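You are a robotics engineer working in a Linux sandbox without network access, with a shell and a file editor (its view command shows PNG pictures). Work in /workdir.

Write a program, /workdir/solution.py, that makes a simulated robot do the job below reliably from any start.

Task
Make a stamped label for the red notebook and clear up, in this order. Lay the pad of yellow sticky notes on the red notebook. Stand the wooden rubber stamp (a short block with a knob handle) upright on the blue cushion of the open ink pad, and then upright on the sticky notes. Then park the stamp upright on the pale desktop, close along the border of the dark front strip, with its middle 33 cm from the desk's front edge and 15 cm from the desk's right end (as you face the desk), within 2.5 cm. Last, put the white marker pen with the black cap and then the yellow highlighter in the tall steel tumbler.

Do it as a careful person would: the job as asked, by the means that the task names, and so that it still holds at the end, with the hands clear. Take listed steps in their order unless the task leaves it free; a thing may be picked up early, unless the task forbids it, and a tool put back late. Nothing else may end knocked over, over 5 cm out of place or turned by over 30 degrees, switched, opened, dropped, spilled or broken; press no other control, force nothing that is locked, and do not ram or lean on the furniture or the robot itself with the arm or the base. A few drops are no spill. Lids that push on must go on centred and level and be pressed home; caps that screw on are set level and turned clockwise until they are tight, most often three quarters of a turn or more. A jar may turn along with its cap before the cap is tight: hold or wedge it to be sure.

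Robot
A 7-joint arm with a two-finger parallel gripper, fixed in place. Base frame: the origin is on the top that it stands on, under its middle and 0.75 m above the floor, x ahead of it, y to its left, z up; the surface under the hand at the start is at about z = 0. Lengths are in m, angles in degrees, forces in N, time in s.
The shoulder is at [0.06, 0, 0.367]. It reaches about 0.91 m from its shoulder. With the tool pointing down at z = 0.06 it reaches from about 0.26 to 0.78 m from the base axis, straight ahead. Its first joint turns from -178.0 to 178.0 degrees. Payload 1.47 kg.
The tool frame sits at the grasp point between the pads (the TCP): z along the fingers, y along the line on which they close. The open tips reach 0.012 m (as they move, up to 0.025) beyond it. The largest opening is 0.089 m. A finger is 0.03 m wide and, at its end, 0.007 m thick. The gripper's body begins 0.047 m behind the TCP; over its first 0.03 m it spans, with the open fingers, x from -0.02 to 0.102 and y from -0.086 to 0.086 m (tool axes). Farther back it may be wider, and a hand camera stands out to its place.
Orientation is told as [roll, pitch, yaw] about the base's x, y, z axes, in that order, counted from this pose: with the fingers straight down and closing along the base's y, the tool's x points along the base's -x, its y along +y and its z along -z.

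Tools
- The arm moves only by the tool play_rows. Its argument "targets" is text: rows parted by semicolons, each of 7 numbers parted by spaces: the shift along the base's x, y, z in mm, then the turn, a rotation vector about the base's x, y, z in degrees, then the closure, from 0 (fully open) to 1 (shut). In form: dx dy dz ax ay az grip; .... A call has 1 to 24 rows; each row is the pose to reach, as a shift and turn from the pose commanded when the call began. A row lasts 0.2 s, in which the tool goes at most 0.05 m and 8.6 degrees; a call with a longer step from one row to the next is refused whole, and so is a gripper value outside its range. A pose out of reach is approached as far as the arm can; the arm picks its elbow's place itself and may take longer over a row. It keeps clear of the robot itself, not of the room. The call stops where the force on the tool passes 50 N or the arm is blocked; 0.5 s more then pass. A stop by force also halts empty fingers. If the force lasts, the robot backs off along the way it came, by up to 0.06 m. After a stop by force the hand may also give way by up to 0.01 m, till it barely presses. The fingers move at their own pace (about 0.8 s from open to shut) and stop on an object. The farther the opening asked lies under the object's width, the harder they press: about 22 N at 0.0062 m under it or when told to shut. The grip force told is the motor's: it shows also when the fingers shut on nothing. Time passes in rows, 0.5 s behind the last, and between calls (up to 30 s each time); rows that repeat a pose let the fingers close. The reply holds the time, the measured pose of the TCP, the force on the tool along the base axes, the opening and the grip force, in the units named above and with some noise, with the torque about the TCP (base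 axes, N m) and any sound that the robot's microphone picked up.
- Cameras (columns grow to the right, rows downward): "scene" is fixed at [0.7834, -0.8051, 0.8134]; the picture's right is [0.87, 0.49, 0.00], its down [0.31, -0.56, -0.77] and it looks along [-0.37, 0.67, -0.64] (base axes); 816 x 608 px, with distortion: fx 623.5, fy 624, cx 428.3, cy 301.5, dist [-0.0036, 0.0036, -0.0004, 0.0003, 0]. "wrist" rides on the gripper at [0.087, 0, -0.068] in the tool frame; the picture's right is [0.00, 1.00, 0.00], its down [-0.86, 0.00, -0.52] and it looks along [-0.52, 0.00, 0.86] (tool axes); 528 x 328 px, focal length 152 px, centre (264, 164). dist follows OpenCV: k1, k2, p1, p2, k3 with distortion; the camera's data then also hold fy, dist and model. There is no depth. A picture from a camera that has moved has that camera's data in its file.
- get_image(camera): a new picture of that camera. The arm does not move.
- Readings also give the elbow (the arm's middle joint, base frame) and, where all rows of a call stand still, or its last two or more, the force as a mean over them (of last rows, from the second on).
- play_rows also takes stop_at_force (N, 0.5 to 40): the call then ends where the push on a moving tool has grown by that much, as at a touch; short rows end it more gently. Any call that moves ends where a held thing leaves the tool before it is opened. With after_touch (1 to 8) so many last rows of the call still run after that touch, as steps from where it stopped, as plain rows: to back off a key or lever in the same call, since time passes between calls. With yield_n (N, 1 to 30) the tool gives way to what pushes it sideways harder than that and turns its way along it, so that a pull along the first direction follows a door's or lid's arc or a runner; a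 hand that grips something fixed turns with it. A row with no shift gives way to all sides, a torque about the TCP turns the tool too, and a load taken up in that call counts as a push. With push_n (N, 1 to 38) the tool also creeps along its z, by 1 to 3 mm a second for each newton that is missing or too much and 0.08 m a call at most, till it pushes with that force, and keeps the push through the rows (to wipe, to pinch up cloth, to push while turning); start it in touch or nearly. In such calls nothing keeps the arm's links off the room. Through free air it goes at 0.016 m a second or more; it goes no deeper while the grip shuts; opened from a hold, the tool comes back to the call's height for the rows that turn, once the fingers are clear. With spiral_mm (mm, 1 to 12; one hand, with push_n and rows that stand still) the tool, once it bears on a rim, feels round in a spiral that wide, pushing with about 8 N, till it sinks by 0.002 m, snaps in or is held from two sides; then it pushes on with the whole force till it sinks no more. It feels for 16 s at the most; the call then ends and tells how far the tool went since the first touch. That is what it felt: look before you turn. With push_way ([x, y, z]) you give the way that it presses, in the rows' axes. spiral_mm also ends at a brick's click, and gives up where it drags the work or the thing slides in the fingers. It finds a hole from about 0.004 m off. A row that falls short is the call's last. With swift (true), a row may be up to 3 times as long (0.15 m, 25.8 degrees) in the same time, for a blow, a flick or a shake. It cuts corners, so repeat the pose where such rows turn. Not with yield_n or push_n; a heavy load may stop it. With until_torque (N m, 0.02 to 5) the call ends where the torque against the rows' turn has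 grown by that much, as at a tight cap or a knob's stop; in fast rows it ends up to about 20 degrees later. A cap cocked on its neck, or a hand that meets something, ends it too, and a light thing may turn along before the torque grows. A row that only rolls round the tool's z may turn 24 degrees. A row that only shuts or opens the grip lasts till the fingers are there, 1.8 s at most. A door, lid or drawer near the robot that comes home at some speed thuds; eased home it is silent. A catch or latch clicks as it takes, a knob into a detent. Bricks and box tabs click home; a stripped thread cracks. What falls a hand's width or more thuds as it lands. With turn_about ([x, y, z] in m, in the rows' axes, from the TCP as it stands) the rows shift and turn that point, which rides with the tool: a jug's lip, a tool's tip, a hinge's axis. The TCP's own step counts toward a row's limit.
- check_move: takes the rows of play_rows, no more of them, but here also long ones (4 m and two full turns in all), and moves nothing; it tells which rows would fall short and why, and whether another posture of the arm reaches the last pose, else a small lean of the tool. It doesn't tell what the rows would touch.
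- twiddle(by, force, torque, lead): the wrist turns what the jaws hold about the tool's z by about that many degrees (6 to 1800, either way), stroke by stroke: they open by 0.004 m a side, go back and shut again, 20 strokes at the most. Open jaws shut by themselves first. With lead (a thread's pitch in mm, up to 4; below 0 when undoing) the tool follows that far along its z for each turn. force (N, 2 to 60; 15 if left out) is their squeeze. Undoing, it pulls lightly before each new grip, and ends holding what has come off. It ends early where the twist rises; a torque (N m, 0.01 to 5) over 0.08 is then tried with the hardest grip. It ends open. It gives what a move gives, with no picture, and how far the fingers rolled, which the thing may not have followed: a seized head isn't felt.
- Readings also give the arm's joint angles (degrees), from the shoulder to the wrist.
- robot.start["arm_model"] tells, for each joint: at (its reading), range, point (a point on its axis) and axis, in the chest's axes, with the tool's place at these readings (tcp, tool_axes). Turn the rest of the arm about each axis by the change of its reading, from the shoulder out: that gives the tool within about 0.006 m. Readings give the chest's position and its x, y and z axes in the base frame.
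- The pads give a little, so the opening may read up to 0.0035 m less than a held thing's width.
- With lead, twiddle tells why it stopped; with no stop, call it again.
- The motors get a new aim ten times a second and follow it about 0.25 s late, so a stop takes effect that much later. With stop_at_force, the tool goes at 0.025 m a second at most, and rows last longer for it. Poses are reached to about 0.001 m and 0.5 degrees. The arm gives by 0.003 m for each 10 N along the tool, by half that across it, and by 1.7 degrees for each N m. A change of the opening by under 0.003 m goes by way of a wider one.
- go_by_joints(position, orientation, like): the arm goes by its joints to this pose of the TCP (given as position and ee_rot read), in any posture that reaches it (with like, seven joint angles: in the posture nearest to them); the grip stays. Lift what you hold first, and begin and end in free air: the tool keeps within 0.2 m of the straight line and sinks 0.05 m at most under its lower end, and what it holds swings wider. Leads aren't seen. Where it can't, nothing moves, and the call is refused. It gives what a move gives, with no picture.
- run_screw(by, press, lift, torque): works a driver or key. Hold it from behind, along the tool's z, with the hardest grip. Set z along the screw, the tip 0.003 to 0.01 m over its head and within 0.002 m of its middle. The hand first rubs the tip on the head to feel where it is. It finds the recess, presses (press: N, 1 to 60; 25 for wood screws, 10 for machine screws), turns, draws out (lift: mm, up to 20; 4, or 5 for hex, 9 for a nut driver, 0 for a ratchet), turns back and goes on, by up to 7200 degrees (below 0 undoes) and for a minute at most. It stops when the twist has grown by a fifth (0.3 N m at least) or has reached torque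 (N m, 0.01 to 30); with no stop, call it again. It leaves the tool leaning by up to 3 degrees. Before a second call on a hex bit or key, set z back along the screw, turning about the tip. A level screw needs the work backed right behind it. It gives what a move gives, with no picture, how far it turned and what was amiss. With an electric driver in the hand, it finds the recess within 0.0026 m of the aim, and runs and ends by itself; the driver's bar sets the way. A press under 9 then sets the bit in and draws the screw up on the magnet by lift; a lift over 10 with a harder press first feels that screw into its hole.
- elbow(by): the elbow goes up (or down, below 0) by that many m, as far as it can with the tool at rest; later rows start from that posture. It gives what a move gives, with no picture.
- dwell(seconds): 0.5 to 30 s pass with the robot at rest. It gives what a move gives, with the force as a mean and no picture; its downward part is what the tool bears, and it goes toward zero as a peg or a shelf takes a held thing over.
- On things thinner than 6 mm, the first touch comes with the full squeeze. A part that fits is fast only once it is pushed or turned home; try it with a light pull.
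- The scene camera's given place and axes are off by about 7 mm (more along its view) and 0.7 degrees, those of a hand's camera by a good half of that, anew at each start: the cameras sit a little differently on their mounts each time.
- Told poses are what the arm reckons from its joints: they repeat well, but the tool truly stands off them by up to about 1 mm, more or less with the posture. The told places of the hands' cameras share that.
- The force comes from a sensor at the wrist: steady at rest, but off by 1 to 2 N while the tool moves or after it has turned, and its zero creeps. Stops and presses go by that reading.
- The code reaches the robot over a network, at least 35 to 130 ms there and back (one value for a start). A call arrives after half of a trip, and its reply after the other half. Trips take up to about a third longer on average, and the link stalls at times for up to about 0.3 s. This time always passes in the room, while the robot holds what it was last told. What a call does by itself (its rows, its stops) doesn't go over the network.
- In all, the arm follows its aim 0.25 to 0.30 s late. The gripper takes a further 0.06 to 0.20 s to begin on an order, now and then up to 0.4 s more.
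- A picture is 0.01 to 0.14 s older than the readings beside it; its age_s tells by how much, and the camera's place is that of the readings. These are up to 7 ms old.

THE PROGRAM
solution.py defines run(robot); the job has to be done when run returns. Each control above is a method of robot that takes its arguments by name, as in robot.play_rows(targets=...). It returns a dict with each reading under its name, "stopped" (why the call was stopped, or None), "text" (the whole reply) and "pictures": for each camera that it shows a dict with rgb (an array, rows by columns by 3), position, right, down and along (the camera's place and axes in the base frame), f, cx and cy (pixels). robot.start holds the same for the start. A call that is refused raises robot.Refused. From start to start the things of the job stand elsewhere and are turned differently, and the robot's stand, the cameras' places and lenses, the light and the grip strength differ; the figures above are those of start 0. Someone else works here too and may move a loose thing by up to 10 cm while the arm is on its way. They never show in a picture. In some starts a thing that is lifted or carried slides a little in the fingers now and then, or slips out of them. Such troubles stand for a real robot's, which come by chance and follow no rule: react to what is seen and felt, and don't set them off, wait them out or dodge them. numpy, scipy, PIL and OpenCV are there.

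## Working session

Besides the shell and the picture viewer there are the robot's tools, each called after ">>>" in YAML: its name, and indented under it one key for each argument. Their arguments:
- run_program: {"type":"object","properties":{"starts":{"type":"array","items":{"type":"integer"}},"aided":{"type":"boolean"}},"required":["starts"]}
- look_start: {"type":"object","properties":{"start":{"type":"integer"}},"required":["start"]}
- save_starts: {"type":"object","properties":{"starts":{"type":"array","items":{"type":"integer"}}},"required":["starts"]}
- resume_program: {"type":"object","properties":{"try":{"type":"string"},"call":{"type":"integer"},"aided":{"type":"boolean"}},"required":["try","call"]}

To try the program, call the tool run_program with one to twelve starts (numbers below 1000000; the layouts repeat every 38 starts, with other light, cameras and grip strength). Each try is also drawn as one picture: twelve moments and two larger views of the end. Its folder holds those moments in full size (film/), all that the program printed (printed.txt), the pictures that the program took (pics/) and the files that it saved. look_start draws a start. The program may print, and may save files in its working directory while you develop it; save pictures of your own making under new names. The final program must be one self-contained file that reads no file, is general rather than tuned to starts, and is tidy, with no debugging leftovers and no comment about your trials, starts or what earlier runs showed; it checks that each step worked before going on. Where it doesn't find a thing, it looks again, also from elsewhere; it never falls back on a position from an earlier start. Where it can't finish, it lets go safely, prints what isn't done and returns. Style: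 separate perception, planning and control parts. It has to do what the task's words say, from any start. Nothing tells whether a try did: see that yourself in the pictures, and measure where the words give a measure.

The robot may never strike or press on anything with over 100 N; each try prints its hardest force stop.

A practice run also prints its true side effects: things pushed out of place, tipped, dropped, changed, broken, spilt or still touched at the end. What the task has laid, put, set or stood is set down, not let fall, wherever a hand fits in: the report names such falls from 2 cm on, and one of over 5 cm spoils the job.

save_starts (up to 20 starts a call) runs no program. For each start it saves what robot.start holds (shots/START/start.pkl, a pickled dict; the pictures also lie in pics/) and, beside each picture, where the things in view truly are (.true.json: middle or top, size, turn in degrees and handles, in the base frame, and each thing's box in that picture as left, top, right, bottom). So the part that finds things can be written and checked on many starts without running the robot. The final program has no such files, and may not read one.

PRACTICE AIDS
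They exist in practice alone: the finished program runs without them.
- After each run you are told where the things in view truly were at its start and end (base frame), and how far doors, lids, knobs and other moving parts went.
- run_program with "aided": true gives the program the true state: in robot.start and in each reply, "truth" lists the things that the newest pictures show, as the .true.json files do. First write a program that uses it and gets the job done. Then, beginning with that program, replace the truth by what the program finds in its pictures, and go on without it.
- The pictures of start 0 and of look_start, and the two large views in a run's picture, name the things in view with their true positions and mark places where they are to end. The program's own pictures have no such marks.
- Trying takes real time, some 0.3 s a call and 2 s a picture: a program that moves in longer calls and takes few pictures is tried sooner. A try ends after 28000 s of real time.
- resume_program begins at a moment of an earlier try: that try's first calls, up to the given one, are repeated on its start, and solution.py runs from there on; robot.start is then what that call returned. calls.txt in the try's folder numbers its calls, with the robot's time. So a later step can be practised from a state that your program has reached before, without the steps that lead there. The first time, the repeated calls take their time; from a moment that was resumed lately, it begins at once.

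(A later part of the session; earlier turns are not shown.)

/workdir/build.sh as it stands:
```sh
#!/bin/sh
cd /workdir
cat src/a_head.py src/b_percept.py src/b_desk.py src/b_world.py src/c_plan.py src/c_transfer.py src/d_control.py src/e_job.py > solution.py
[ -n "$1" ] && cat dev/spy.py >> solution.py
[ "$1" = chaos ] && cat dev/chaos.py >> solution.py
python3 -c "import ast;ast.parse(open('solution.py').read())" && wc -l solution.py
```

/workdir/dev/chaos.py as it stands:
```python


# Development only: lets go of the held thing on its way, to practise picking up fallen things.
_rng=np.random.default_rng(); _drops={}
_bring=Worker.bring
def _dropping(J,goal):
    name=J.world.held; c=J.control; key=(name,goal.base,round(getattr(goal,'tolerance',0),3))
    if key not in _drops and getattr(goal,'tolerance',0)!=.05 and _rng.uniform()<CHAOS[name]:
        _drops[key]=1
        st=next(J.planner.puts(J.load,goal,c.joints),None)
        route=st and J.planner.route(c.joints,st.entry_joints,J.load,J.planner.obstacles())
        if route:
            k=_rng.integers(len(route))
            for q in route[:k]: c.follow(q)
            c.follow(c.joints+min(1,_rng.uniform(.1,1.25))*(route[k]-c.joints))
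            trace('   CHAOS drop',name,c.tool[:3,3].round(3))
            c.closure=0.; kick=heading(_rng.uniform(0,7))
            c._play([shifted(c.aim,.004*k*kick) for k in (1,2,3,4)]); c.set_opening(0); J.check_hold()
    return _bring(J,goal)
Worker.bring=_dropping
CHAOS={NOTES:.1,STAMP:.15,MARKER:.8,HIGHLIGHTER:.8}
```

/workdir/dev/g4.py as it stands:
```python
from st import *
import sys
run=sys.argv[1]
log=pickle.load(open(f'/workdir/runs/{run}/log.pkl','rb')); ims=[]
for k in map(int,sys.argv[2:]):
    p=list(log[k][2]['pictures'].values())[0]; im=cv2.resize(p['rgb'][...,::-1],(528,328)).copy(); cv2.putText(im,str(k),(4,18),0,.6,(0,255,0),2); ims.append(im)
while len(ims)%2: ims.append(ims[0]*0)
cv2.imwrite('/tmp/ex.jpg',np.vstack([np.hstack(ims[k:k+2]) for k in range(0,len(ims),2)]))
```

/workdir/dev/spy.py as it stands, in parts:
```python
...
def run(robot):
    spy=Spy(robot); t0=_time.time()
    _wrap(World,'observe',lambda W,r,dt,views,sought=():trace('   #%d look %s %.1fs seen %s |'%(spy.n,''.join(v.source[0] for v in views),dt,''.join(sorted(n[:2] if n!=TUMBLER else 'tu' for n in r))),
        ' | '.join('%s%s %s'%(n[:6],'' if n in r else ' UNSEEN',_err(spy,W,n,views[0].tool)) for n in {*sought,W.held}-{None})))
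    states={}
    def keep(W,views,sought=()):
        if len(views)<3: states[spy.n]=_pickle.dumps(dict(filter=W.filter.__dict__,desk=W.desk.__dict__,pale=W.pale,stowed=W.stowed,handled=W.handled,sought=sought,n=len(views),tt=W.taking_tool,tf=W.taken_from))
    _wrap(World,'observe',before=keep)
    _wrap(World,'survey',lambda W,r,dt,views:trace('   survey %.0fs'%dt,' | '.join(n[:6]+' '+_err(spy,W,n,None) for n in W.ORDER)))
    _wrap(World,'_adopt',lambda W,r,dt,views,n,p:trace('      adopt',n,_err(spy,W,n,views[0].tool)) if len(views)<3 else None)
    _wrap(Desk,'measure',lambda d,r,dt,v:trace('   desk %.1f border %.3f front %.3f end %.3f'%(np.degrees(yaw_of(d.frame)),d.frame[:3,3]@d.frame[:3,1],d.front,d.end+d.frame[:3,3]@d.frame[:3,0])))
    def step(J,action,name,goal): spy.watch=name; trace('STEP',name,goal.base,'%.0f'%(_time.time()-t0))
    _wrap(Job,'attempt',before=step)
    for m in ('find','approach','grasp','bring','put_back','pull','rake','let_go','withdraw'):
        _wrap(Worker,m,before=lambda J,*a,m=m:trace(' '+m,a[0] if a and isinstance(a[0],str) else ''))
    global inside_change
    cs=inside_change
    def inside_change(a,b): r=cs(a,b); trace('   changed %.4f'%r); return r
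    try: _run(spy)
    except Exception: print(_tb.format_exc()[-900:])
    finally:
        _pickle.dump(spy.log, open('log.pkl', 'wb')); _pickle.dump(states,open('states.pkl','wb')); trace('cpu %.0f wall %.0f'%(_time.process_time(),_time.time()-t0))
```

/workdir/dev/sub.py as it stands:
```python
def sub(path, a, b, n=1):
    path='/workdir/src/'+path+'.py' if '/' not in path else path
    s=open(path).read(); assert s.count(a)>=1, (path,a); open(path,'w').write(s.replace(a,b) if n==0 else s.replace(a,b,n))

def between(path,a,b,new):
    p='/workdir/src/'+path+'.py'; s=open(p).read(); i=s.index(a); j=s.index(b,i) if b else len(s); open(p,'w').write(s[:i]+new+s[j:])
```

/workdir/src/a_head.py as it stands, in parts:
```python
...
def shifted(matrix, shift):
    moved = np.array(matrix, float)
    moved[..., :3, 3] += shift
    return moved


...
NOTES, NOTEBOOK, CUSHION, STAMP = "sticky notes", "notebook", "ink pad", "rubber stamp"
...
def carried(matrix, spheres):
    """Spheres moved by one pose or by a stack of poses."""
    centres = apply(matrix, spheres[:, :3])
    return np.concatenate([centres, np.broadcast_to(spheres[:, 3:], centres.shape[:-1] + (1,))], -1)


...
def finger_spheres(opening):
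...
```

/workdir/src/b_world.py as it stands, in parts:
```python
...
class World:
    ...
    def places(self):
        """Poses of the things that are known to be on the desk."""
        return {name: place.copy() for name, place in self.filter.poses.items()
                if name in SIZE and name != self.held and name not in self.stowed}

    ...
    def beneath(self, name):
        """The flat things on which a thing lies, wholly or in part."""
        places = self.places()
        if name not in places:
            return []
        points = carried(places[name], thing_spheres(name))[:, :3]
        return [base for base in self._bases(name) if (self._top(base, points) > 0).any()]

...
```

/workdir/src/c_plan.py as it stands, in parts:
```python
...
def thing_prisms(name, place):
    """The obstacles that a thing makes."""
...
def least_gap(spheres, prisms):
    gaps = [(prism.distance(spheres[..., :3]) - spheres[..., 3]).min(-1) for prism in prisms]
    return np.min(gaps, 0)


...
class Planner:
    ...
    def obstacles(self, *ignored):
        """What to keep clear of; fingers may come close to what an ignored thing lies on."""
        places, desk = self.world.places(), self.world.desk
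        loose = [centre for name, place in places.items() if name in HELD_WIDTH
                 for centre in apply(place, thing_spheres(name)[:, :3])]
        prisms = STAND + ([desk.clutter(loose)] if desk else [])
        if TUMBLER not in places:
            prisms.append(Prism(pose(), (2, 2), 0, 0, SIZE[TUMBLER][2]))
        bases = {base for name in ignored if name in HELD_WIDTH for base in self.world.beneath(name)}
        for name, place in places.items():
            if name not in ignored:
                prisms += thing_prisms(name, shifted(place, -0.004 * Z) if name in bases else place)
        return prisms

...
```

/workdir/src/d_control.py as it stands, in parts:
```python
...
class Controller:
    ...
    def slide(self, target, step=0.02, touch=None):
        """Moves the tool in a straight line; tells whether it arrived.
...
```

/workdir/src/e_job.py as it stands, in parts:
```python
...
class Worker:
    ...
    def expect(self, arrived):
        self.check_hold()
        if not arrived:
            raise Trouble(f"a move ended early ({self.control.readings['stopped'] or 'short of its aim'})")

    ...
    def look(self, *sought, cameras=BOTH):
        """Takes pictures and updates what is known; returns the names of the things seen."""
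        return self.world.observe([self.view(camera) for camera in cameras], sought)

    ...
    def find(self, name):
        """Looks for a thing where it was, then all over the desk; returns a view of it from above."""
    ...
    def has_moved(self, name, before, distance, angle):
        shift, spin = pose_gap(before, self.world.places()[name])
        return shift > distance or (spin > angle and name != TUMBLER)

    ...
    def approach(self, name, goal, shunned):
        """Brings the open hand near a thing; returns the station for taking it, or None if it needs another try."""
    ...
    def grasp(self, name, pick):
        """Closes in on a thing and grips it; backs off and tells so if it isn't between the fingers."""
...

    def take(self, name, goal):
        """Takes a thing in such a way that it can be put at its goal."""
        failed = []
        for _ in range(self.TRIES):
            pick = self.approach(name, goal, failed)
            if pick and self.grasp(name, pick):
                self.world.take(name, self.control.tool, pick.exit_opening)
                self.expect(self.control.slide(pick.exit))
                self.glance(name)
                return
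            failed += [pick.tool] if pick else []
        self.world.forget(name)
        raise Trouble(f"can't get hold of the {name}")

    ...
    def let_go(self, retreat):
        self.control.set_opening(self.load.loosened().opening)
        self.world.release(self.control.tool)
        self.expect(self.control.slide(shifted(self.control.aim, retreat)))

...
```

```bash
cd /workdir/dev && cat > /tmp/ed.py <<'EOF'
from sub import *
between('e_job','    def take(self, name, goal):','            failed += ','''    def lift(self, name, pick):
        """Lifts a gripped thing; sets it back and tells so if the fingers may have caught the ink pad too."""
        control, world, pad = self.control, self.world, self.world.places().get(CUSHION)
        fingers = carried(control.tool, finger_spheres(control.opening))
        is_close = CUSHION in world.beneath(name) and least_gap(fingers, thing_prisms(CUSHION, pad)) < 0.005
        world.take(name, control.tool, pick.exit_opening)
        self.expect(control.slide(pick.exit))
        seen = self.look(cameras=["wrist"])
        if is_close and (CUSHION not in seen or self.has_moved(CUSHION, pad, 0.015, np.pi)):
            control.slide(pick.tool, touch=self.TOUCH)
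            self.let_go((pick.entry - pick.tool)[:3, 3])
            self.find(name)
            return False
        return True

    def take(self, name, goal):
        """Takes a thing in such a way that it can be put at its goal."""
        failed = []
        for _ in range(self.TRIES):
            pick = self.approach(name, goal, failed)
            if pick and self.grasp(name, pick) and self.lift(name, pick):
                return
''')
sub('c_plan','''        bases = {base for name in ignored if name in HELD_WIDTH for base in self.world.beneath(name)}
        for name, place in places.items():
            if name not in ignored:
                prisms += thing_prisms(name, shifted(place, -0.004 * Z) if name in bases else place)
''','''        sinks = {base: 0.002 if (name, base) == (STAMP, CUSHION) else 0.004
                 for name in ignored if name in HELD_WIDTH for base in self.world.beneath(name)}
        for name, place in places.items():
            if name not in ignored:
                prisms += thing_prisms(name, shifted(place, -sinks.get(name, 0) * Z))
''')
EOF
PYTHONPATH=. python3 /tmp/ed.py; cd ..; ./build.sh; cd dev; export OMP_NUM_THREADS=1 OPENBLAS_NUM_THREADS=1; python3 g4.py 032_start158 146 148 157 169;  timeout 560 python3 f1.py 10
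```

```text
2386 solution.py
[((True, 'G'), 318), ((True, 'LG'), 60), ((True, 'r'), 2)] max time 9
```

View /tmp/ex.jpg

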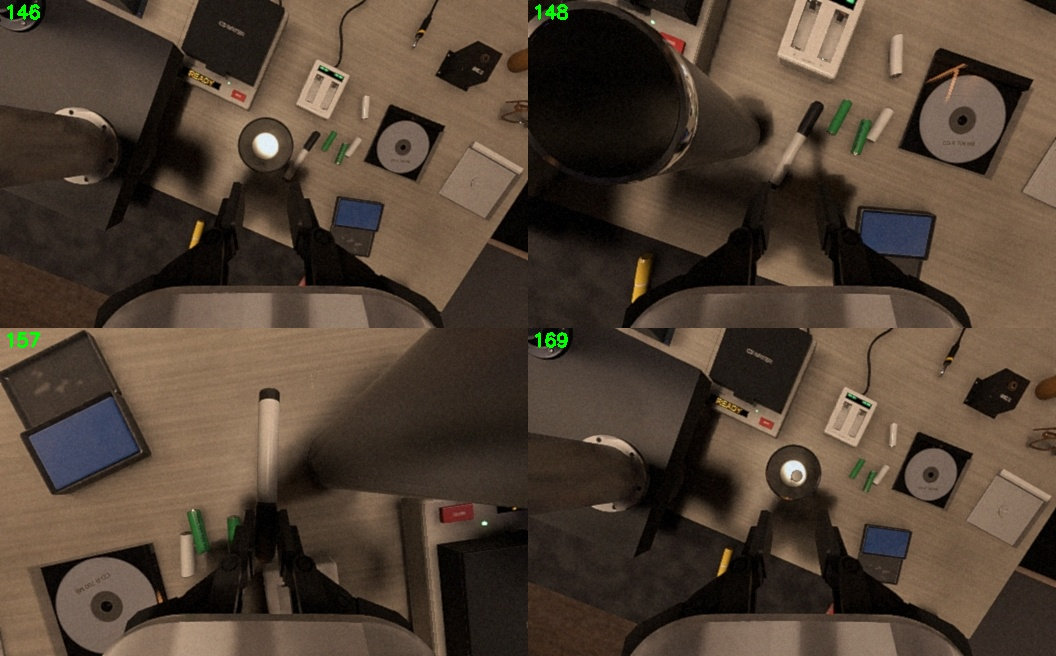

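```bash
cd /workdir && sed -i 's/^CHAOS=.*/CHAOS={NOTES:.15,STAMP:.6,MARKER:.5,HIGHLIGHTER:.5}/' dev/chaos.py && sed -i "s/for m in ('find','approach','grasp',/for m in ('find','approach','grasp','lift',/" dev/spy.py && ./build.sh chaos && python3 dev/unused.py
```

```text
2479 solution.py
def run
local approaches {'place'}
local approaches {'place'}
```

>>> run_program:
  starts: [168,169,170,171,172,173,174,175,176,177,178,179]
  aided: true

```text
start 168: the program ran to its end; ended at 332 s after 190 calls; force stops 0; side effects: none; picture: runs/038_start168/film.png
truly, at the start (base frame, m): sticky notes middle [0.822, -0.29, 0.005], turned -37.0 degrees; notebook middle [0.484, -0.155, 0.007], turned 74.0 degrees; rubber stamp middle [0.842, -0.096, 0.039], turned 0.0 degrees; ink pad top [0.836, 0.08, 0.014], turned 107.0 degrees; marker pen middle [0.391, 0.048, 0.009], turned -81.0 degrees; steel tumbler middle [0.593, 0.073, 0.08], turned -48.0 degrees; highlighter middle [0.215, 0.074, 0.009], turned -119.0 degrees
truly, at the end (base frame, m): sticky notes middle [0.484, -0.154, 0.018], turned -96.0 degrees; notebook middle [0.484, -0.155, 0.007], turned 74.0 degrees; rubber stamp middle [0.802, -0.06, 0.039], turned -179.0 degrees; ink pad top [0.835, 0.08, 0.014], turned 107.0 degrees; desk right wing top [0.1, 0.02, 0.0], turned 0.0 degrees; marker pen middle [0.588, 0.085, 0.072], turned 58.0 degrees; steel tumbler middle [0.593, 0.073, 0.08], turned -48.0 degrees
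truly, parts that move: right charger spring contact slides from 0 (shut) to 4 (open) mm: -0 at the start, -0 to -0 on the way, -0 at the end; disc write button slides from 0 (shut) to 2 (open) mm: -0 at the start, -0 to -0 on the way, -0 at the end; black disc case lid turns from 0 (shut) to 170 (open) degrees: -0 at the start, -0 to -0 on the way, -0 at the end; left charger spring contact slides from 0 (shut) to 4 (open) mm: -0 at the start, -0 to -0 on the way, -0 at the end; white disc case lid turns from 0 (shut) to 170 (open) degrees: -0 at the start, -0 to -0 on the way, -0 at the end; disc writer lid turns from 0 (shut) to 100 (open) degrees: -0 at the start, -0 to -0 on the way, -0 at the end

start 169: the program ran to its end; ended at 395 s after 232 calls; force stops 0; side effects: none; picture: runs/038_start169/film.png
truly, at the start (base frame, m): sticky notes middle [0.865, -0.235, 0.005], turned 97.0 degrees; notebook middle [0.458, -0.24, 0.007], turned 169.0 degrees; rubber stamp middle [0.798, -0.009, 0.039], turned 0.0 degrees; ink pad top [0.64, 0.002, 0.014], turned -29.0 degrees; desk right wing top [0.1, 0.02, 0.0], turned 0.0 degrees; marker pen middle [0.339, -0.006, 0.009], turned 46.0 degrees; steel tumbler middle [0.457, 0.064, 0.08], turned -25.0 degrees; highlighter middle [0.169, -0.156, 0.009], turned 150.0 degrees
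truly, at the end (base frame, m): sticky notes middle [0.456, -0.238, 0.018], turned 169.0 degrees; notebook middle [0.458, -0.24, 0.007], turned 169.0 degrees; rubber stamp middle [0.803, -0.059, 0.039], turned -178.0 degrees; ink pad top [0.641, 0.002, 0.014], turned -29.0 degrees; desk right wing top [0.1, 0.02, 0.0], turned 0.0 degrees; marker pen middle [0.446, 0.073, 0.072], turned -45.0 degrees; steel tumbler middle [0.457, 0.064, 0.08], turned -25.0 degrees
truly, parts that move: disc write button slides from 0 (shut) to 2 (open) mm: -0 at the start, -0 to -0 on the way, -0 at the end; black disc case lid turns from 0 (shut) to 170 (open) degrees: -0 at the start, -0 to -0 on the way, -0 at the end; right charger spring contact slides from 0 (shut) to 4 (open) mm: -0 at the start, -0 to -0 on the way, -0 at the end; white disc case lid turns from 0 (shut) to 170 (open) degrees: -0 at the start, -0 to -0 on the way, -0 at the end; disc writer lid turns from 0 (shut) to 100 (open) degrees: -0 at the start, -0 to -0 on the way, -0 at the end

start 170: the program ran to its end; ended at 372 s after 226 calls; force stops 0; side effects: none; picture: runs/038_start170/film.png
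truly, at the start (base frame, m): sticky notes middle [0.855, -0.275, 0.005], turned -66.0 degrees; notebook middle [0.342, -0.339, 0.007], turned -86.0 degrees; rubber stamp middle [0.516, -0.172, 0.039], turned 0.0 degrees; ink pad top [0.61, 0.061, 0.014], turned -37.0 degrees; marker pen middle [0.238, -0.036, 0.009], turned 65.0 degrees; steel tumbler middle [0.34, 0.117, 0.08], turned 86.0 degrees; highlighter middle [0.409, -0.159, 0.009], turned -49.0 degrees
truly, at the end (base frame, m): sticky notes middle [0.344, -0.341, 0.018], turned -156.0 degrees; notebook middle [0.342, -0.339, 0.007], turned -86.0 degrees; rubber stamp middle [0.75, -0.061, 0.039], turned 0.0 degrees; ink pad top [0.61, 0.061, 0.014], turned -37.0 degrees; marker pen middle [0.327, 0.124, 0.072], turned -54.0 degrees; steel tumbler middle [0.34, 0.117, 0.08], turned 86.0 degrees
truly, parts that move: black disc case lid turns from 0 (shut) to 170 (open) degrees: -0 at the start, -0 to -0 on the way, -0 at the end; right charger spring contact slides from 0 (shut) to 4 (open) mm: -0 at the start, -0 to -0 on the way, -0 at the end; white disc case lid turns from 0 (shut) to 170 (open) degrees: -0 at the start, -0 to -0 on the way, -0 at the end; disc write button slides from 0 (shut) to 2 (open) mm: -0 at the start, -0 to -0 on the way, -0 at the end; left charger spring contact slides from 0 (shut) to 4 (open) mm: -0 at the start, -0 to -0 on the way, -0 at the end; disc writer lid turns from 0 (shut) to 100 (open) degrees: -0 at the start, -0 to -0 on the way, -0 at the end

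start 171: the program ran to its end; ended at 509 s after 301 calls; force stops 0; side effects: none; picture: runs/038_start171/film.png
truly, at the start (base frame, m): sticky notes middle [0.791, -0.31, 0.005], turned 10.0 degrees; notebook middle [0.58, -0.285, 0.007], turned -57.0 degrees; rubber stamp middle [0.67, 0.06, 0.039], turned 0.0 degrees; ink pad top [0.81, 0.102, 0.014], turned -95.0 degrees; desk right wing top [0.2, 0.02, 0.0], turned 0.0 degrees; marker pen middle [0.424, 0.113, 0.009], turned -116.0 degrees; steel tumbler middle [0.361, -0.056, 0.08], turned -174.0 degrees; highlighter middle [0.224, -0.008, 0.009], turned 23.0 degrees
truly, at the end (base frame, m): sticky notes middle [0.583, -0.289, 0.018], turned 42.0 degrees; notebook middle [0.58, -0.285, 0.007], turned -57.0 degrees; rubber stamp middle [0.899, -0.058, 0.039], turned 179.0 degrees; ink pad top [0.809, 0.102, 0.014], turned -95.0 degrees; desk right wing top [0.2, 0.02, 0.0], turned 0.0 degrees; steel tumbler middle [0.361, -0.056, 0.08], turned -174.0 degrees; highlighter middle [0.351, -0.043, 0.065], turned -130.0 degrees
truly, parts that move: disc write button slides from 0 (shut) to 2 (open) mm: -0 at the start, -0 to -0 on the way, -0 at the end; left charger spring contact slides from 0 (shut) to 4 (open) mm: -0 at the start, -0 to -0 on the way, -0 at the end; right charger spring contact slides from 0 (shut) to 4 (open) mm: -0 at the start, -0 to -0 on the way, -0 at the end; disc writer lid turns from 0 (shut) to 100 (open) degrees: -0 at the start, -0 to -0 on the way, -0 at the end; black disc case lid turns from 0 (shut) to 170 (open) degrees: -0 at the start, -0 to -0 on the way, -0 at the end; white disc case lid turns from 0 (shut) to 170 (open) degrees: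 -0 at the start, -0 to -0 on the way, -0 at the end

start 172: the program ran to its end; ended at 366 s after 221 calls; force stops 0; side effects: none; picture: runs/038_start172/film.png
truly, at the start (base frame, m): sticky notes middle [0.816, -0.144, 0.005], turned -107.0 degrees; notebook middle [0.433, -0.191, 0.007], turned -177.0 degrees; rubber stamp middle [0.669, -0.051, 0.039], turned 0.0 degrees; ink pad top [0.662, 0.048, 0.014], turned 20.0 degrees; desk right wing top [0.1, 0.02, 0.0], turned 0.0 degrees; marker pen middle [0.383, 0.123, 0.009], turned 119.0 degrees; steel tumbler middle [0.503, 0.05, 0.08], turned -119.0 degrees; highlighter middle [0.281, -0.285, 0.009], turned -73.0 degrees
truly, at the end (base frame, m): sticky notes middle [0.43, -0.19, 0.018], turned -7.0 degrees; notebook middle [0.433, -0.191, 0.007], turned -177.0 degrees; rubber stamp middle [0.802, -0.061, 0.039], turned 1.0 degrees; ink pad top [0.663, 0.048, 0.014], turned 19.0 degrees; desk right wing top [0.1, 0.02, 0.0], turned 0.0 degrees; marker pen middle [0.492, 0.041, 0.072], turned -133.0 degrees; steel tumbler middle [0.503, 0.05, 0.08], turned -119.0 degrees
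truly, parts that move: right charger spring contact slides from 0 (shut) to 4 (open) mm: -0 at the start, -0 to -0 on the way, -0 at the end; disc write button slides from 0 (shut) to 2 (open) mm: -0 at the start, -0 to -0 on the way, -0 at the end; white disc case lid turns from 0 (shut) to 170 (open) degrees: -0 at the start, -0 to -0 on the way, -0 at the end; black disc case lid turns from 0 (shut) to 170 (open) degrees: -0 at the start, -0 to -0 on the way, -0 at the end; left charger spring contact slides from 0 (shut) to 4 (open) mm: -0 at the start, -0 to -0 on the way, -0 at the end; disc writer lid turns from 0 (shut) to 100 (open) degrees: -0 at the start, -0 to -0 on the way, -0 at the end

start 173: the program ran to its end; ended at 315 s after 184 calls; force stops 0; side effects: none; picture: runs/038_start173/film.png
truly, at the start (base frame, m): sticky notes middle [0.827, -0.091, 0.005], turned 174.0 degrees; notebook middle [0.424, -0.242, 0.007], turned 168.0 degrees; rubber stamp middle [0.643, -0.184, 0.039], turned 0.0 degrees; ink pad top [0.63, 0.088, 0.014], turned -71.0 degrees; marker pen middle [0.253, 0.068, 0.009], turned 113.0 degrees; steel tumbler middle [0.471, 0.026, 0.08], turned -100.0 degrees; highlighter middle [0.23, -0.179, 0.009], turned 4.0 degrees; battery charger middle [0.35, 0.289, 0.012], turned 0.0 degrees; rechargeable cell middle [0.417, 0.199, 0.007], turned -6.0 degrees; rechargeable cell middle [0.438, 0.184, 0.007], turned 5.0 degrees; rechargeable cell middle [0.473, 0.21, 0.007], turned -9.0 degrees; rechargeable cell middle [0.457, 0.3, 0.007], turned 24.0 degrees; disc write button middle [0.194, 0.2, 0.032], slid to -0.0 (shut 0.0, open 0.002); black disc case lid middle [0.58, 0.26, 0.009], turned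 to -0.0 degrees (shut 0.0, open 170.0); blank disc middle [0.58, 0.26, 0.005], turned 20.0 degrees; disc writer lid middle [0.14, 0.293, 0.048], turned to -0.0 degrees (shut 0.0, open 100.0)
truly, at the end (base frame, m): sticky notes middle [0.422, -0.241, 0.018], turned -101.0 degrees; notebook middle [0.424, -0.242, 0.007], turned 168.0 degrees; rubber stamp middle [0.751, -0.06, 0.039], turned 178.0 degrees; ink pad top [0.629, 0.088, 0.014], turned -71.0 degrees; steel tumbler middle [0.471, 0.026, 0.08], turned -100.0 degrees; highlighter middle [0.464, 0.034, 0.065], turned -82.0 degrees
truly, parts that move: disc write button slides from 0 (shut) to 2 (open) mm: -0 at the start, -0 to -0 on the way, -0 at the end; black disc case lid turns from 0 (shut) to 170 (open) degrees: -0 at the start, -0 to -0 on the way, -0 at the end; disc writer lid turns from 0 (shut) to 100 (open) degrees: -0 at the start, -0 to -0 on the way, -0 at the end; right charger spring contact slides from 0 (shut) to 4 (open) mm: -0 at the start, -0 to -0 on the way, -0 at the end; white disc case lid turns from 0 (shut) to 170 (open) degrees: -0 at the start, -0 to -0 on the way, -0 at the end; left charger spring contact slides from 0 (shut) to 4 (open) mm: -0 at the start, -0 to -0 on the way, -0 at the end

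start 174: the program ran to its end; ended at 984 s after 553 calls; force stops 0; side effects: none; picture: runs/038_start174/film.png
truly, at the start (base frame, m): sticky notes middle [0.309, -0.752, 0.005], turned 24.0 degrees; notebook middle [0.156, -0.392, 0.007], turned -13.0 degrees; rubber stamp middle [0.359, -0.288, 0.039], turned -45.0 degrees; ink pad top [0.476, -0.412, 0.014], turned -109.0 degrees; marker pen middle [0.124, -0.081, 0.009], turned 48.0 degrees; steel tumbler middle [0.24, -0.17, 0.08], turned -42.0 degrees; highlighter middle [-0.168, -0.331, 0.009], turned -83.0 degrees
truly, at the end (base frame, m): sticky notes middle [0.167, -0.4, 0.018], turned 90.0 degrees; notebook middle [0.156, -0.392, 0.007], turned -13.0 degrees; rubber stamp middle [0.454, -0.538, 0.039], turned -44.0 degrees; ink pad top [0.477, -0.412, 0.014], turned -108.0 degrees; steel tumbler middle [0.24, -0.17, 0.08], turned -42.0 degrees
truly, parts that move: black disc case lid turns from 0 (shut) to 170 (open) degrees: -0 at the start, -0 to -0 on the way, -0 at the end; right charger spring contact slides from 0 (shut) to 4 (open) mm: -0 at the start, -0 to -0 on the way, -0 at the end; white disc case lid turns from 0 (shut) to 170 (open) degrees: -0 at the start, -0 to -0 on the way, -0 at the end; disc write button slides from 0 (shut) to 2 (open) mm: -0 at the start, -0 to -0 on the way, -0 at the end; disc writer lid turns from 0 (shut) to 100 (open) degrees: -0 at the start, -0 to -0 on the way, -0 at the end; left charger spring contact slides from 0 (shut) to 4 (open) mm: -0 at the start, -0 to -0 on the way, -0 at the end

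start 175: the program ran to its end; ended at 304 s after 177 calls; force stops 0; side effects: none; picture: runs/038_start175/film.png
truly, at the start (base frame, m): sticky notes middle [0.776, -0.353, 0.005], turned 158.0 degrees; notebook middle [0.335, -0.194, 0.007], turned -86.0 degrees; rubber stamp middle [0.622, -0.347, 0.039], turned 0.0 degrees; ink pad top [0.736, 0.109, 0.014], turned -121.0 degrees; desk right wing top [0.1, 0.02, 0.0], turned 0.0 degrees; marker pen middle [0.532, -0.008, 0.009], turned -103.0 degrees; steel tumbler middle [0.309, 0.12, 0.08], turned 93.0 degrees; highlighter middle [0.239, -0.01, 0.009], turned 126.0 degrees
truly, at the end (base frame, m): sticky notes middle [0.338, -0.196, 0.018], turned 104.0 degrees; notebook middle [0.335, -0.194, 0.007], turned -86.0 degrees; rubber stamp middle [0.802, -0.058, 0.039], turned -180.0 degrees; ink pad top [0.736, 0.109, 0.014], turned -121.0 degrees; desk right wing top [0.1, 0.02, 0.0], turned 0.0 degrees; steel tumbler middle [0.309, 0.12, 0.08], turned 93.0 degrees; highlighter middle [0.291, 0.129, 0.065], turned 144.0 degrees
truly, parts that move: right charger spring contact slides from 0 (shut) to 4 (open) mm: -0 at the start, -0 to -0 on the way, -0 at the end; disc write button slides from 0 (shut) to 2 (open) mm: -0 at the start, -0 to -0 on the way, -0 at the end; black disc case lid turns from 0 (shut) to 170 (open) degrees: -0 at the start, -0 to -0 on the way, -0 at the end; white disc case lid turns from 0 (shut) to 170 (open) degrees: -0 at the start, -0 to -0 on the way, -0 at the end; disc writer lid turns from 0 (shut) to 100 (open) degrees: -0 at the start, -0 to -0 on the way, -0 at the end; left charger spring contact slides from 0 (shut) to 4 (open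) mm: -0 at the start, -0 to -0 on the way, -0 at the end

start 176: the program ran to its end; ended at 349 s after 216 calls; force stops 0; side effects: none; picture: runs/038_start176/film.png
truly, at the start (base frame, m): sticky notes middle [0.872, -0.21, 0.005], turned -56.0 degrees; notebook middle [0.487, -0.297, 0.007], turned -164.0 degrees; rubber stamp middle [0.719, -0.16, 0.039], turned 0.0 degrees; ink pad top [0.7, 0.053, 0.014], turned 7.0 degrees; marker pen middle [0.352, -0.018, 0.009], turned 161.0 degrees; steel tumbler middle [0.287, 0.093, 0.08], turned 162.0 degrees; highlighter middle [0.126, -0.282, 0.009], turned 6.0 degrees
truly, at the end (base frame, m): sticky notes middle [0.486, -0.298, 0.018], turned -164.0 degrees; notebook middle [0.487, -0.297, 0.007], turned -164.0 degrees; rubber stamp middle [0.801, -0.059, 0.039], turned 179.0 degrees; ink pad top [0.699, 0.053, 0.014], turned 7.0 degrees; desk right wing top [0.1, 0.02, 0.0], turned 0.0 degrees; steel tumbler middle [0.287, 0.093, 0.08], turned 162.0 degrees; highlighter middle [0.195, 0.066, 0.008], turned -14.0 degrees
truly, parts that move: disc write button slides from 0 (shut) to 2 (open) mm: -0 at the start, -0 to -0 on the way, -0 at the end; black disc case lid turns from 0 (shut) to 170 (open) degrees: -0 at the start, -0 to -0 on the way, -0 at the end; right charger spring contact slides from 0 (shut) to 4 (open) mm: -0 at the start, -0 to -0 on the way, -0 at the end; white disc case lid turns from 0 (shut) to 170 (open) degrees: -0 at the start, -0 to -0 on the way, -0 at the end; disc writer lid turns from 0 (shut) to 100 (open) degrees: -0 at the start, -0 to -0 on the way, -0 at the end

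start 177: the program ran to its end; ended at 372 s after 229 calls; force stops 0; side effects: none; picture: runs/038_start177/film.png
truly, at the start (base frame, m): sticky notes middle [0.668, -0.287, 0.005], turned 66.0 degrees; notebook middle [0.463, -0.218, 0.007], turned 163.0 degrees; rubber stamp middle [0.664, -0.12, 0.039], turned 0.0 degrees; ink pad top [0.591, 0.06, 0.014], turned -74.0 degrees; desk right wing top [0.1, 0.02, 0.0], turned 0.0 degrees; marker pen middle [0.367, -0.039, 0.009], turned -3.0 degrees; steel tumbler middle [0.35, 0.074, 0.08], turned -105.0 degrees; highlighter middle [0.263, 0.063, 0.009], turned 75.0 degrees
truly, at the end (base frame, m): sticky notes middle [0.461, -0.219, 0.018], turned 72.0 degrees; notebook middle [0.463, -0.219, 0.007], turned 162.0 degrees; rubber stamp middle [0.803, -0.056, 0.039], turned 169.0 degrees; ink pad top [0.591, 0.06, 0.014], turned -74.0 degrees; desk right wing top [0.1, 0.02, 0.0], turned 0.0 degrees; marker pen middle [0.353, 0.072, 0.072], turned 168.0 degrees; steel tumbler middle [0.35, 0.074, 0.08], turned -105.0 degrees; highlighter middle [0.335, 0.085, 0.065], turned 134.0 degrees
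truly, parts that move: right charger spring contact slides from 0 (shut) to 4 (open) mm: -0 at the start, -0 to -0 on the way, -0 at the end; disc write button slides from 0 (shut) to 2 (open) mm: -0 at the start, -0 to -0 on the way, -0 at the end; black disc case lid turns from 0 (shut) to 170 (open) degrees: -0 at the start, -0 to -0 on the way, -0 at the end; white disc case lid turns from 0 (shut) to 170 (open) degrees: -0 at the start, -0 to -0 on the way, -0 at the end; disc writer lid turns from 0 (shut) to 100 (open) degrees: -0 at the start, -0 to -0 on the way, -0 at the end; left charger spring contact slides from 0 (shut) to 4 (open) mm: -0 at the start, -0 to -0 on the way, -0 at the end

start 178: the program ran to its end; ended at 436 s after 275 calls; force stops 0; side effects: none; picture: runs/038_start178/film.png
truly, at the start (base frame, m): sticky notes middle [0.798, -0.339, 0.005], turned 167.0 degrees; notebook middle [0.485, -0.121, 0.007], turned 94.0 degrees; rubber stamp middle [0.825, -0.076, 0.039], turned 0.0 degrees; ink pad top [0.632, 0.04, 0.014], turned 29.0 degrees; desk right wing top [0.1, 0.02, 0.0], turned 0.0 degrees; marker pen middle [0.216, -0.081, 0.009], turned 25.0 degrees; steel tumbler middle [0.308, 0.066, 0.08], turned -117.0 degrees; highlighter middle [0.286, -0.26, 0.009], turned 8.0 degrees
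truly, at the end (base frame, m): sticky notes middle [0.488, -0.12, 0.018], turned -86.0 degrees; notebook middle [0.485, -0.121, 0.007], turned 94.0 degrees; rubber stamp middle [0.801, -0.06, 0.039], turned 1.0 degrees; ink pad top [0.634, 0.041, 0.014], turned 29.0 degrees; desk right wing top [0.1, 0.02, 0.0], turned 0.0 degrees; steel tumbler middle [0.308, 0.066, 0.08], turned -117.0 degrees
truly, parts that move: disc write button slides from 0 (shut) to 2 (open) mm: -0 at the start, -0 to -0 on the way, -0 at the end; right charger spring contact slides from 0 (shut) to 4 (open) mm: -0 at the start, -0 to -0 on the way, -0 at the end; black disc case lid turns from 0 (shut) to 170 (open) degrees: -0 at the start, -0 to -0 on the way, -0 at the end; white disc case lid turns from 0 (shut) to 170 (open) degrees: -0 at the start, -0 to -0 on the way, -0 at the end; disc writer lid turns from 0 (shut) to 100 (open) degrees: -0 at the start, -0 to -0 on the way, -0 at the end; left charger spring contact slides from 0 (shut) to 4 (open) mm: -0 at the start, -0 to -0 on the way, -0 at the end

start 179: the program ran to its end; ended at 345 s after 200 calls; force stops 0; side effects: none; picture: runs/038_start179/film.png
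truly, at the start (base frame, m): sticky notes middle [0.783, -0.298, 0.005], turned -32.0 degrees; notebook middle [0.533, -0.301, 0.007], turned 134.0 degrees; rubber stamp middle [0.629, 0.007, 0.039], turned 0.0 degrees; ink pad top [0.825, 0.042, 0.014], turned 81.0 degrees; desk right wing top [0.1, 0.02, 0.0], turned 0.0 degrees; marker pen middle [0.182, 0.042, 0.009], turned 139.0 degrees; steel tumbler middle [0.394, 0.039, 0.08], turned -80.0 degrees; highlighter middle [0.491, -0.077, 0.009], turned 150.0 degrees
truly, at the end (base frame, m): sticky notes middle [0.53, -0.299, 0.018], turned -137.0 degrees; notebook middle [0.533, -0.301, 0.007], turned 134.0 degrees; rubber stamp middle [0.8, -0.059, 0.039], turned -1.0 degrees; ink pad top [0.824, 0.042, 0.014], turned 82.0 degrees; desk right wing top [0.1, 0.02, 0.0], turned 0.0 degrees; marker pen middle [0.395, 0.035, 0.072], turned -12.0 degrees; steel tumbler middle [0.394, 0.039, 0.08], turned -80.0 degrees; highlighter middle [0.381, 0.048, 0.065], turned 154.0 degrees
truly, parts that move: disc write button slides from 0 (shut) to 2 (open) mm: -0 at the start, -0 to -0 on the way, -0 at the end; black disc case lid turns from 0 (shut) to 170 (open) degrees: -0 at the start, -0 to -0 on the way, -0 at the end; right charger spring contact slides from 0 (shut) to 4 (open) mm: -0 at the start, -0 to -0 on the way, -0 at the end; white disc case lid turns from 0 (shut) to 170 (open) degrees: -0 at the start, -0 to -0 on the way, -0 at the end; disc writer lid turns from 0 (shut) to 100 (open) degrees: -0 at the start, -0 to -0 on the way, -0 at the end; left charger spring contact slides from 0 (shut) to 4 (open) mm: -0 at the start, -0 to -0 on the way, -0 at the end
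```

```bash
cd /workdir && sed -n '/STEP highli/,$p' runs/038_start176/trace.txt | grep -v REFUSED | sed 's/q\[[^]]*\]//; s/, /,/g; s/: the force on.*//' | cut -c1-150 | head -60; echo; grep -n "STEP\|Trouble\|CHAOS\|changed" runs/038_start174/trace.txt | cut -c1-110; grep -h changed runs/03[28]*/trace.txt | awk '{print $2}' | sort -n | tr '\n' ' '
```

```text
STEP highlighter steel tumbler 804
 find steel tumbler
   #191 go_b t306.1 p[306,47,259] F[0.9,-3.0,-0.7] g35.5/0  dq1  
   #192 look w 0.1s seen hiinnorutu | steel  e[-1,1,-2] y0/162 t0/0
 find highlighter
   #193 go_b t308.3 p[76,-293,129] F[-0.8,-3.6,-1.8] g35.5/0  dq4  
   #194 look w 0.3s seen hi | highli e[0,0,2] y7/6 t1/0
 approach highlighter
   #195 go_b t315.7 p[203,-273,94] F[4.0,-1.3,1.3] g35.5/0  dq1  
      adopt highlighter e[2,1,0] y4/4 t0/36
   #196 look w 0.2s seen hitu | highli e[2,1,0] y4/4 t0/36
 approach highlighter
   #197 go_b t318.1 p[192,-330,91] F[3.7,-1.3,1.7] g35.5/0  dq1  
   #198 look w 0.3s seen hi | highli e[2,1,1] y4/4 t0/36
 grasp highlighter
   #199 play t319.3 p[192,-330,91] F[3.8,-1.3,1.5] g35.5/0   
   #200 play t322.7 p[157,-332,30] F[0.2,0.0,0.4] g35.5/0   
   #201 look w 0.3s seen hi | highli e[2,1,1] y4/4 t0/36
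   #202 play t324.4 p[157,-332,30] F[0.1,0.1,0.1] g16.6/28   
 lift highlighter
   #203 play t325.6 p[157,-332,75] F[0.1,0.3,-0.5] g16.6/28   
   #204 look w 0.2s seen hi | highli e[3,0,2] y4/5 t2/36
 bring 
   #205 go_b t330.0 p[308,87,343] F[-4.7,0.4,-2.2] g16.6/27  dq4  
   #206 go_b t331.1 p[309,88,310] F[-4.6,0.6,-2.0] g16.6/28  dq1  
   CHAOS drop highlighter [0.309 0.088 0.31 ]
   MOVED marker pen [0.292 0.094 0.072] -82.0 -> [0.279 0.098 0.072] -16.0
   #207 play t332.5 p[318,75,309] F[-4.8,0.6,-1.9] g88.8/0   {'heard': 'thud'}
   #208 play t334.4 p[318,75,309] F[-4.6,0.5,-2.1] g0.0/22   
   #209 play t335.8 p[318,75,309] F[-4.6,0.4,-2.0] g35.9/0   
Trouble: the highlighter slipped out of the fingers.
 withdraw 
 find steel tumbler
   #210 go_b t339.4 p[306,47,259] F[-3.4,-1.8,-2.0] g35.9/0  dq1  
   #211 look w 0.1s seen innorutu | steel  e[-1,1,-2] y0/162 t0/0
   changed 0.1005
 find sticky notes
   #212 go_b t343.1 p[444,-268,125] F[-4.5,-2.2,-2.7] g35.9/0  dq3  
   #213 look w 0.1s seen nost | sticky e[0,1,1] y-74/-164 t0/0
 find rubber stamp
   #214 go_b t346.0 p[751,-55,180] F[-4.7,-3.0,-3.2] g35.9/0  dq1  
   #215 look w 0.4s seen innorust | rubber e[0,1,0] y180/179 t0/0
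 withdraw 
   #216 go_b t349.3 p[369,-285,300] F[-4.6,-2.1,-2.3] g35.9/0  dq1  
cpu 91 wall 874

7:STEP sticky notes notebook 187
29:   #28 play t64.9 p[160, -397, 38] F[0.2, 0.3, 0.3] g76.0/28 q[-86, 31, -2, 133, 73, 37, -152] stopped in r
34:STEP rubber stamp ink pad 302
52:   CHAOS drop rubber stamp [ 0.373 -0.304  0.118]
56:Trouble: the rubber stamp slipped out of the fingers.
80:   #65 play t127.9 p[476, -413, 85] F[0.1, 0.0, 0.7] g28.8/28 q[-44, 44, -1, 96, -2, 44, 126] stopped in ro
85:STEP rubber stamp sticky notes 441
103:   CHAOS drop rubber stamp [ 0.156 -0.398  0.144]
107:Trouble: the rubber stamp slipped out of the fingers.
152:Trouble: can't reach the rubber stamp.
180:Trouble: can't reach the rubber stamp.
247:Trouble: can't get hold of the rubber stamp.
319:Trouble: can't get hold of the rubber stamp.
334:   #247 play t489.5 p[80, -419, 68] F[0.3, 0.2, 0.5] g55.6/0 q[-83, 23, -3, 139, 4, 18, -36] stopped in ro
348:   #257 play t512.3 p[79, -418, 68] F[-0.1, 0.0, 0.8] g55.6/0 q[-85, 23, -2, 139, 3, 18, 144] stopped in r
358:   #264 play t530.6 p[78, -417, 70] F[-0.2, 0.0, 0.8] g55.6/1 q[-125, 28, 40, 145, 57, -6, -96] stopped in
377:Trouble: can't reach the rubber stamp.
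427:   #318 play t629.4 p[75, -417, 68] F[0.0, 0.3, 0.4] g56.0/0 q[-86, 23, -2, 139, 3, 18, -36] stopped in ro
449:   #334 play t664.7 p[97, -424, 46] F[-0.2, 0.0, 0.1] g51.6/0 q[-42, 58, -37, 98, 8, 71, 140] stopped in r
486:Trouble: can't see the rubber stamp in the fingers.
500:   #379 play t733.0 p[270, -370, 31] F[-0.3, 0.5, 1.1] g30.0/28 q[-90, 54, -2, 133, -72, -49, 2] stopped i
542:   #410 play t783.9 p[152, -401, 92] F[0.2, 0.1, 0.7] g29.2/28 q[-96, 27, -1, 133, 66, 52, 27] stopped in 
547:STEP rubber stamp None 1506
570:Trouble: the rubber stamp slipped out of the fingers.
591:Trouble: can't find a way to put down the rubber stamp.
600:   #451 play t851.8 p[326, -390, 39] F[-0.1, -0.1, -0.4] g62.0/28 q[-57, 33, 1, 128, 2, 18, -38] stopped i
640:   #475 play t885.3 p[465, -528, 72] F[0.2, 0.5, 0.5] g29.2/28 q[-45, 62, 6, 69, -51, 62, -57] stopped in 
645:STEP marker pen steel tumbler 1661
684:   changed 0.0999
685:STEP highlighter steel tumbler 1733
718:   changed 0.0235
0.0000 0.0000 0.0000 0.0000 0.0000 0.0000 0.0000 0.0000 0.0000 0.0000 0.0000 0.0000 0.0000 0.0000 0.0000 0.0000 0.0000 play play play play play play play play play play play play play play play play play play play play play play play play play play play play play play play play play play play play play play play play play play play play play play play play play play play play play play play play play play play play play play play play play play play play play play play play play play play play play play play play play play play play play play play play play play play play play play play play play play play play play play play play play play play play play play play play play 0.0001 0.0001 0.0002 0.0021 0.0041 0.0110 0.0176 0.0219 0.0235 0.0289 0.0310 0.0313 0.0325 0.0402 0.0415 0.0421 0.0437 0.0451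 0.0462 0.0513 0.0515 0.0516 0.0588 0.0597 0.0615 0.0787 0.0793 0.0825 0.0868 0.0929 0.0954 0.0999 0.1005 0.1021 0.1067 0.1173 0.1253 0.1382 0.1401 0.1610 0.1618 0.1728 0.1862 0.1933 0.2084 0.2136 0.2646 
```

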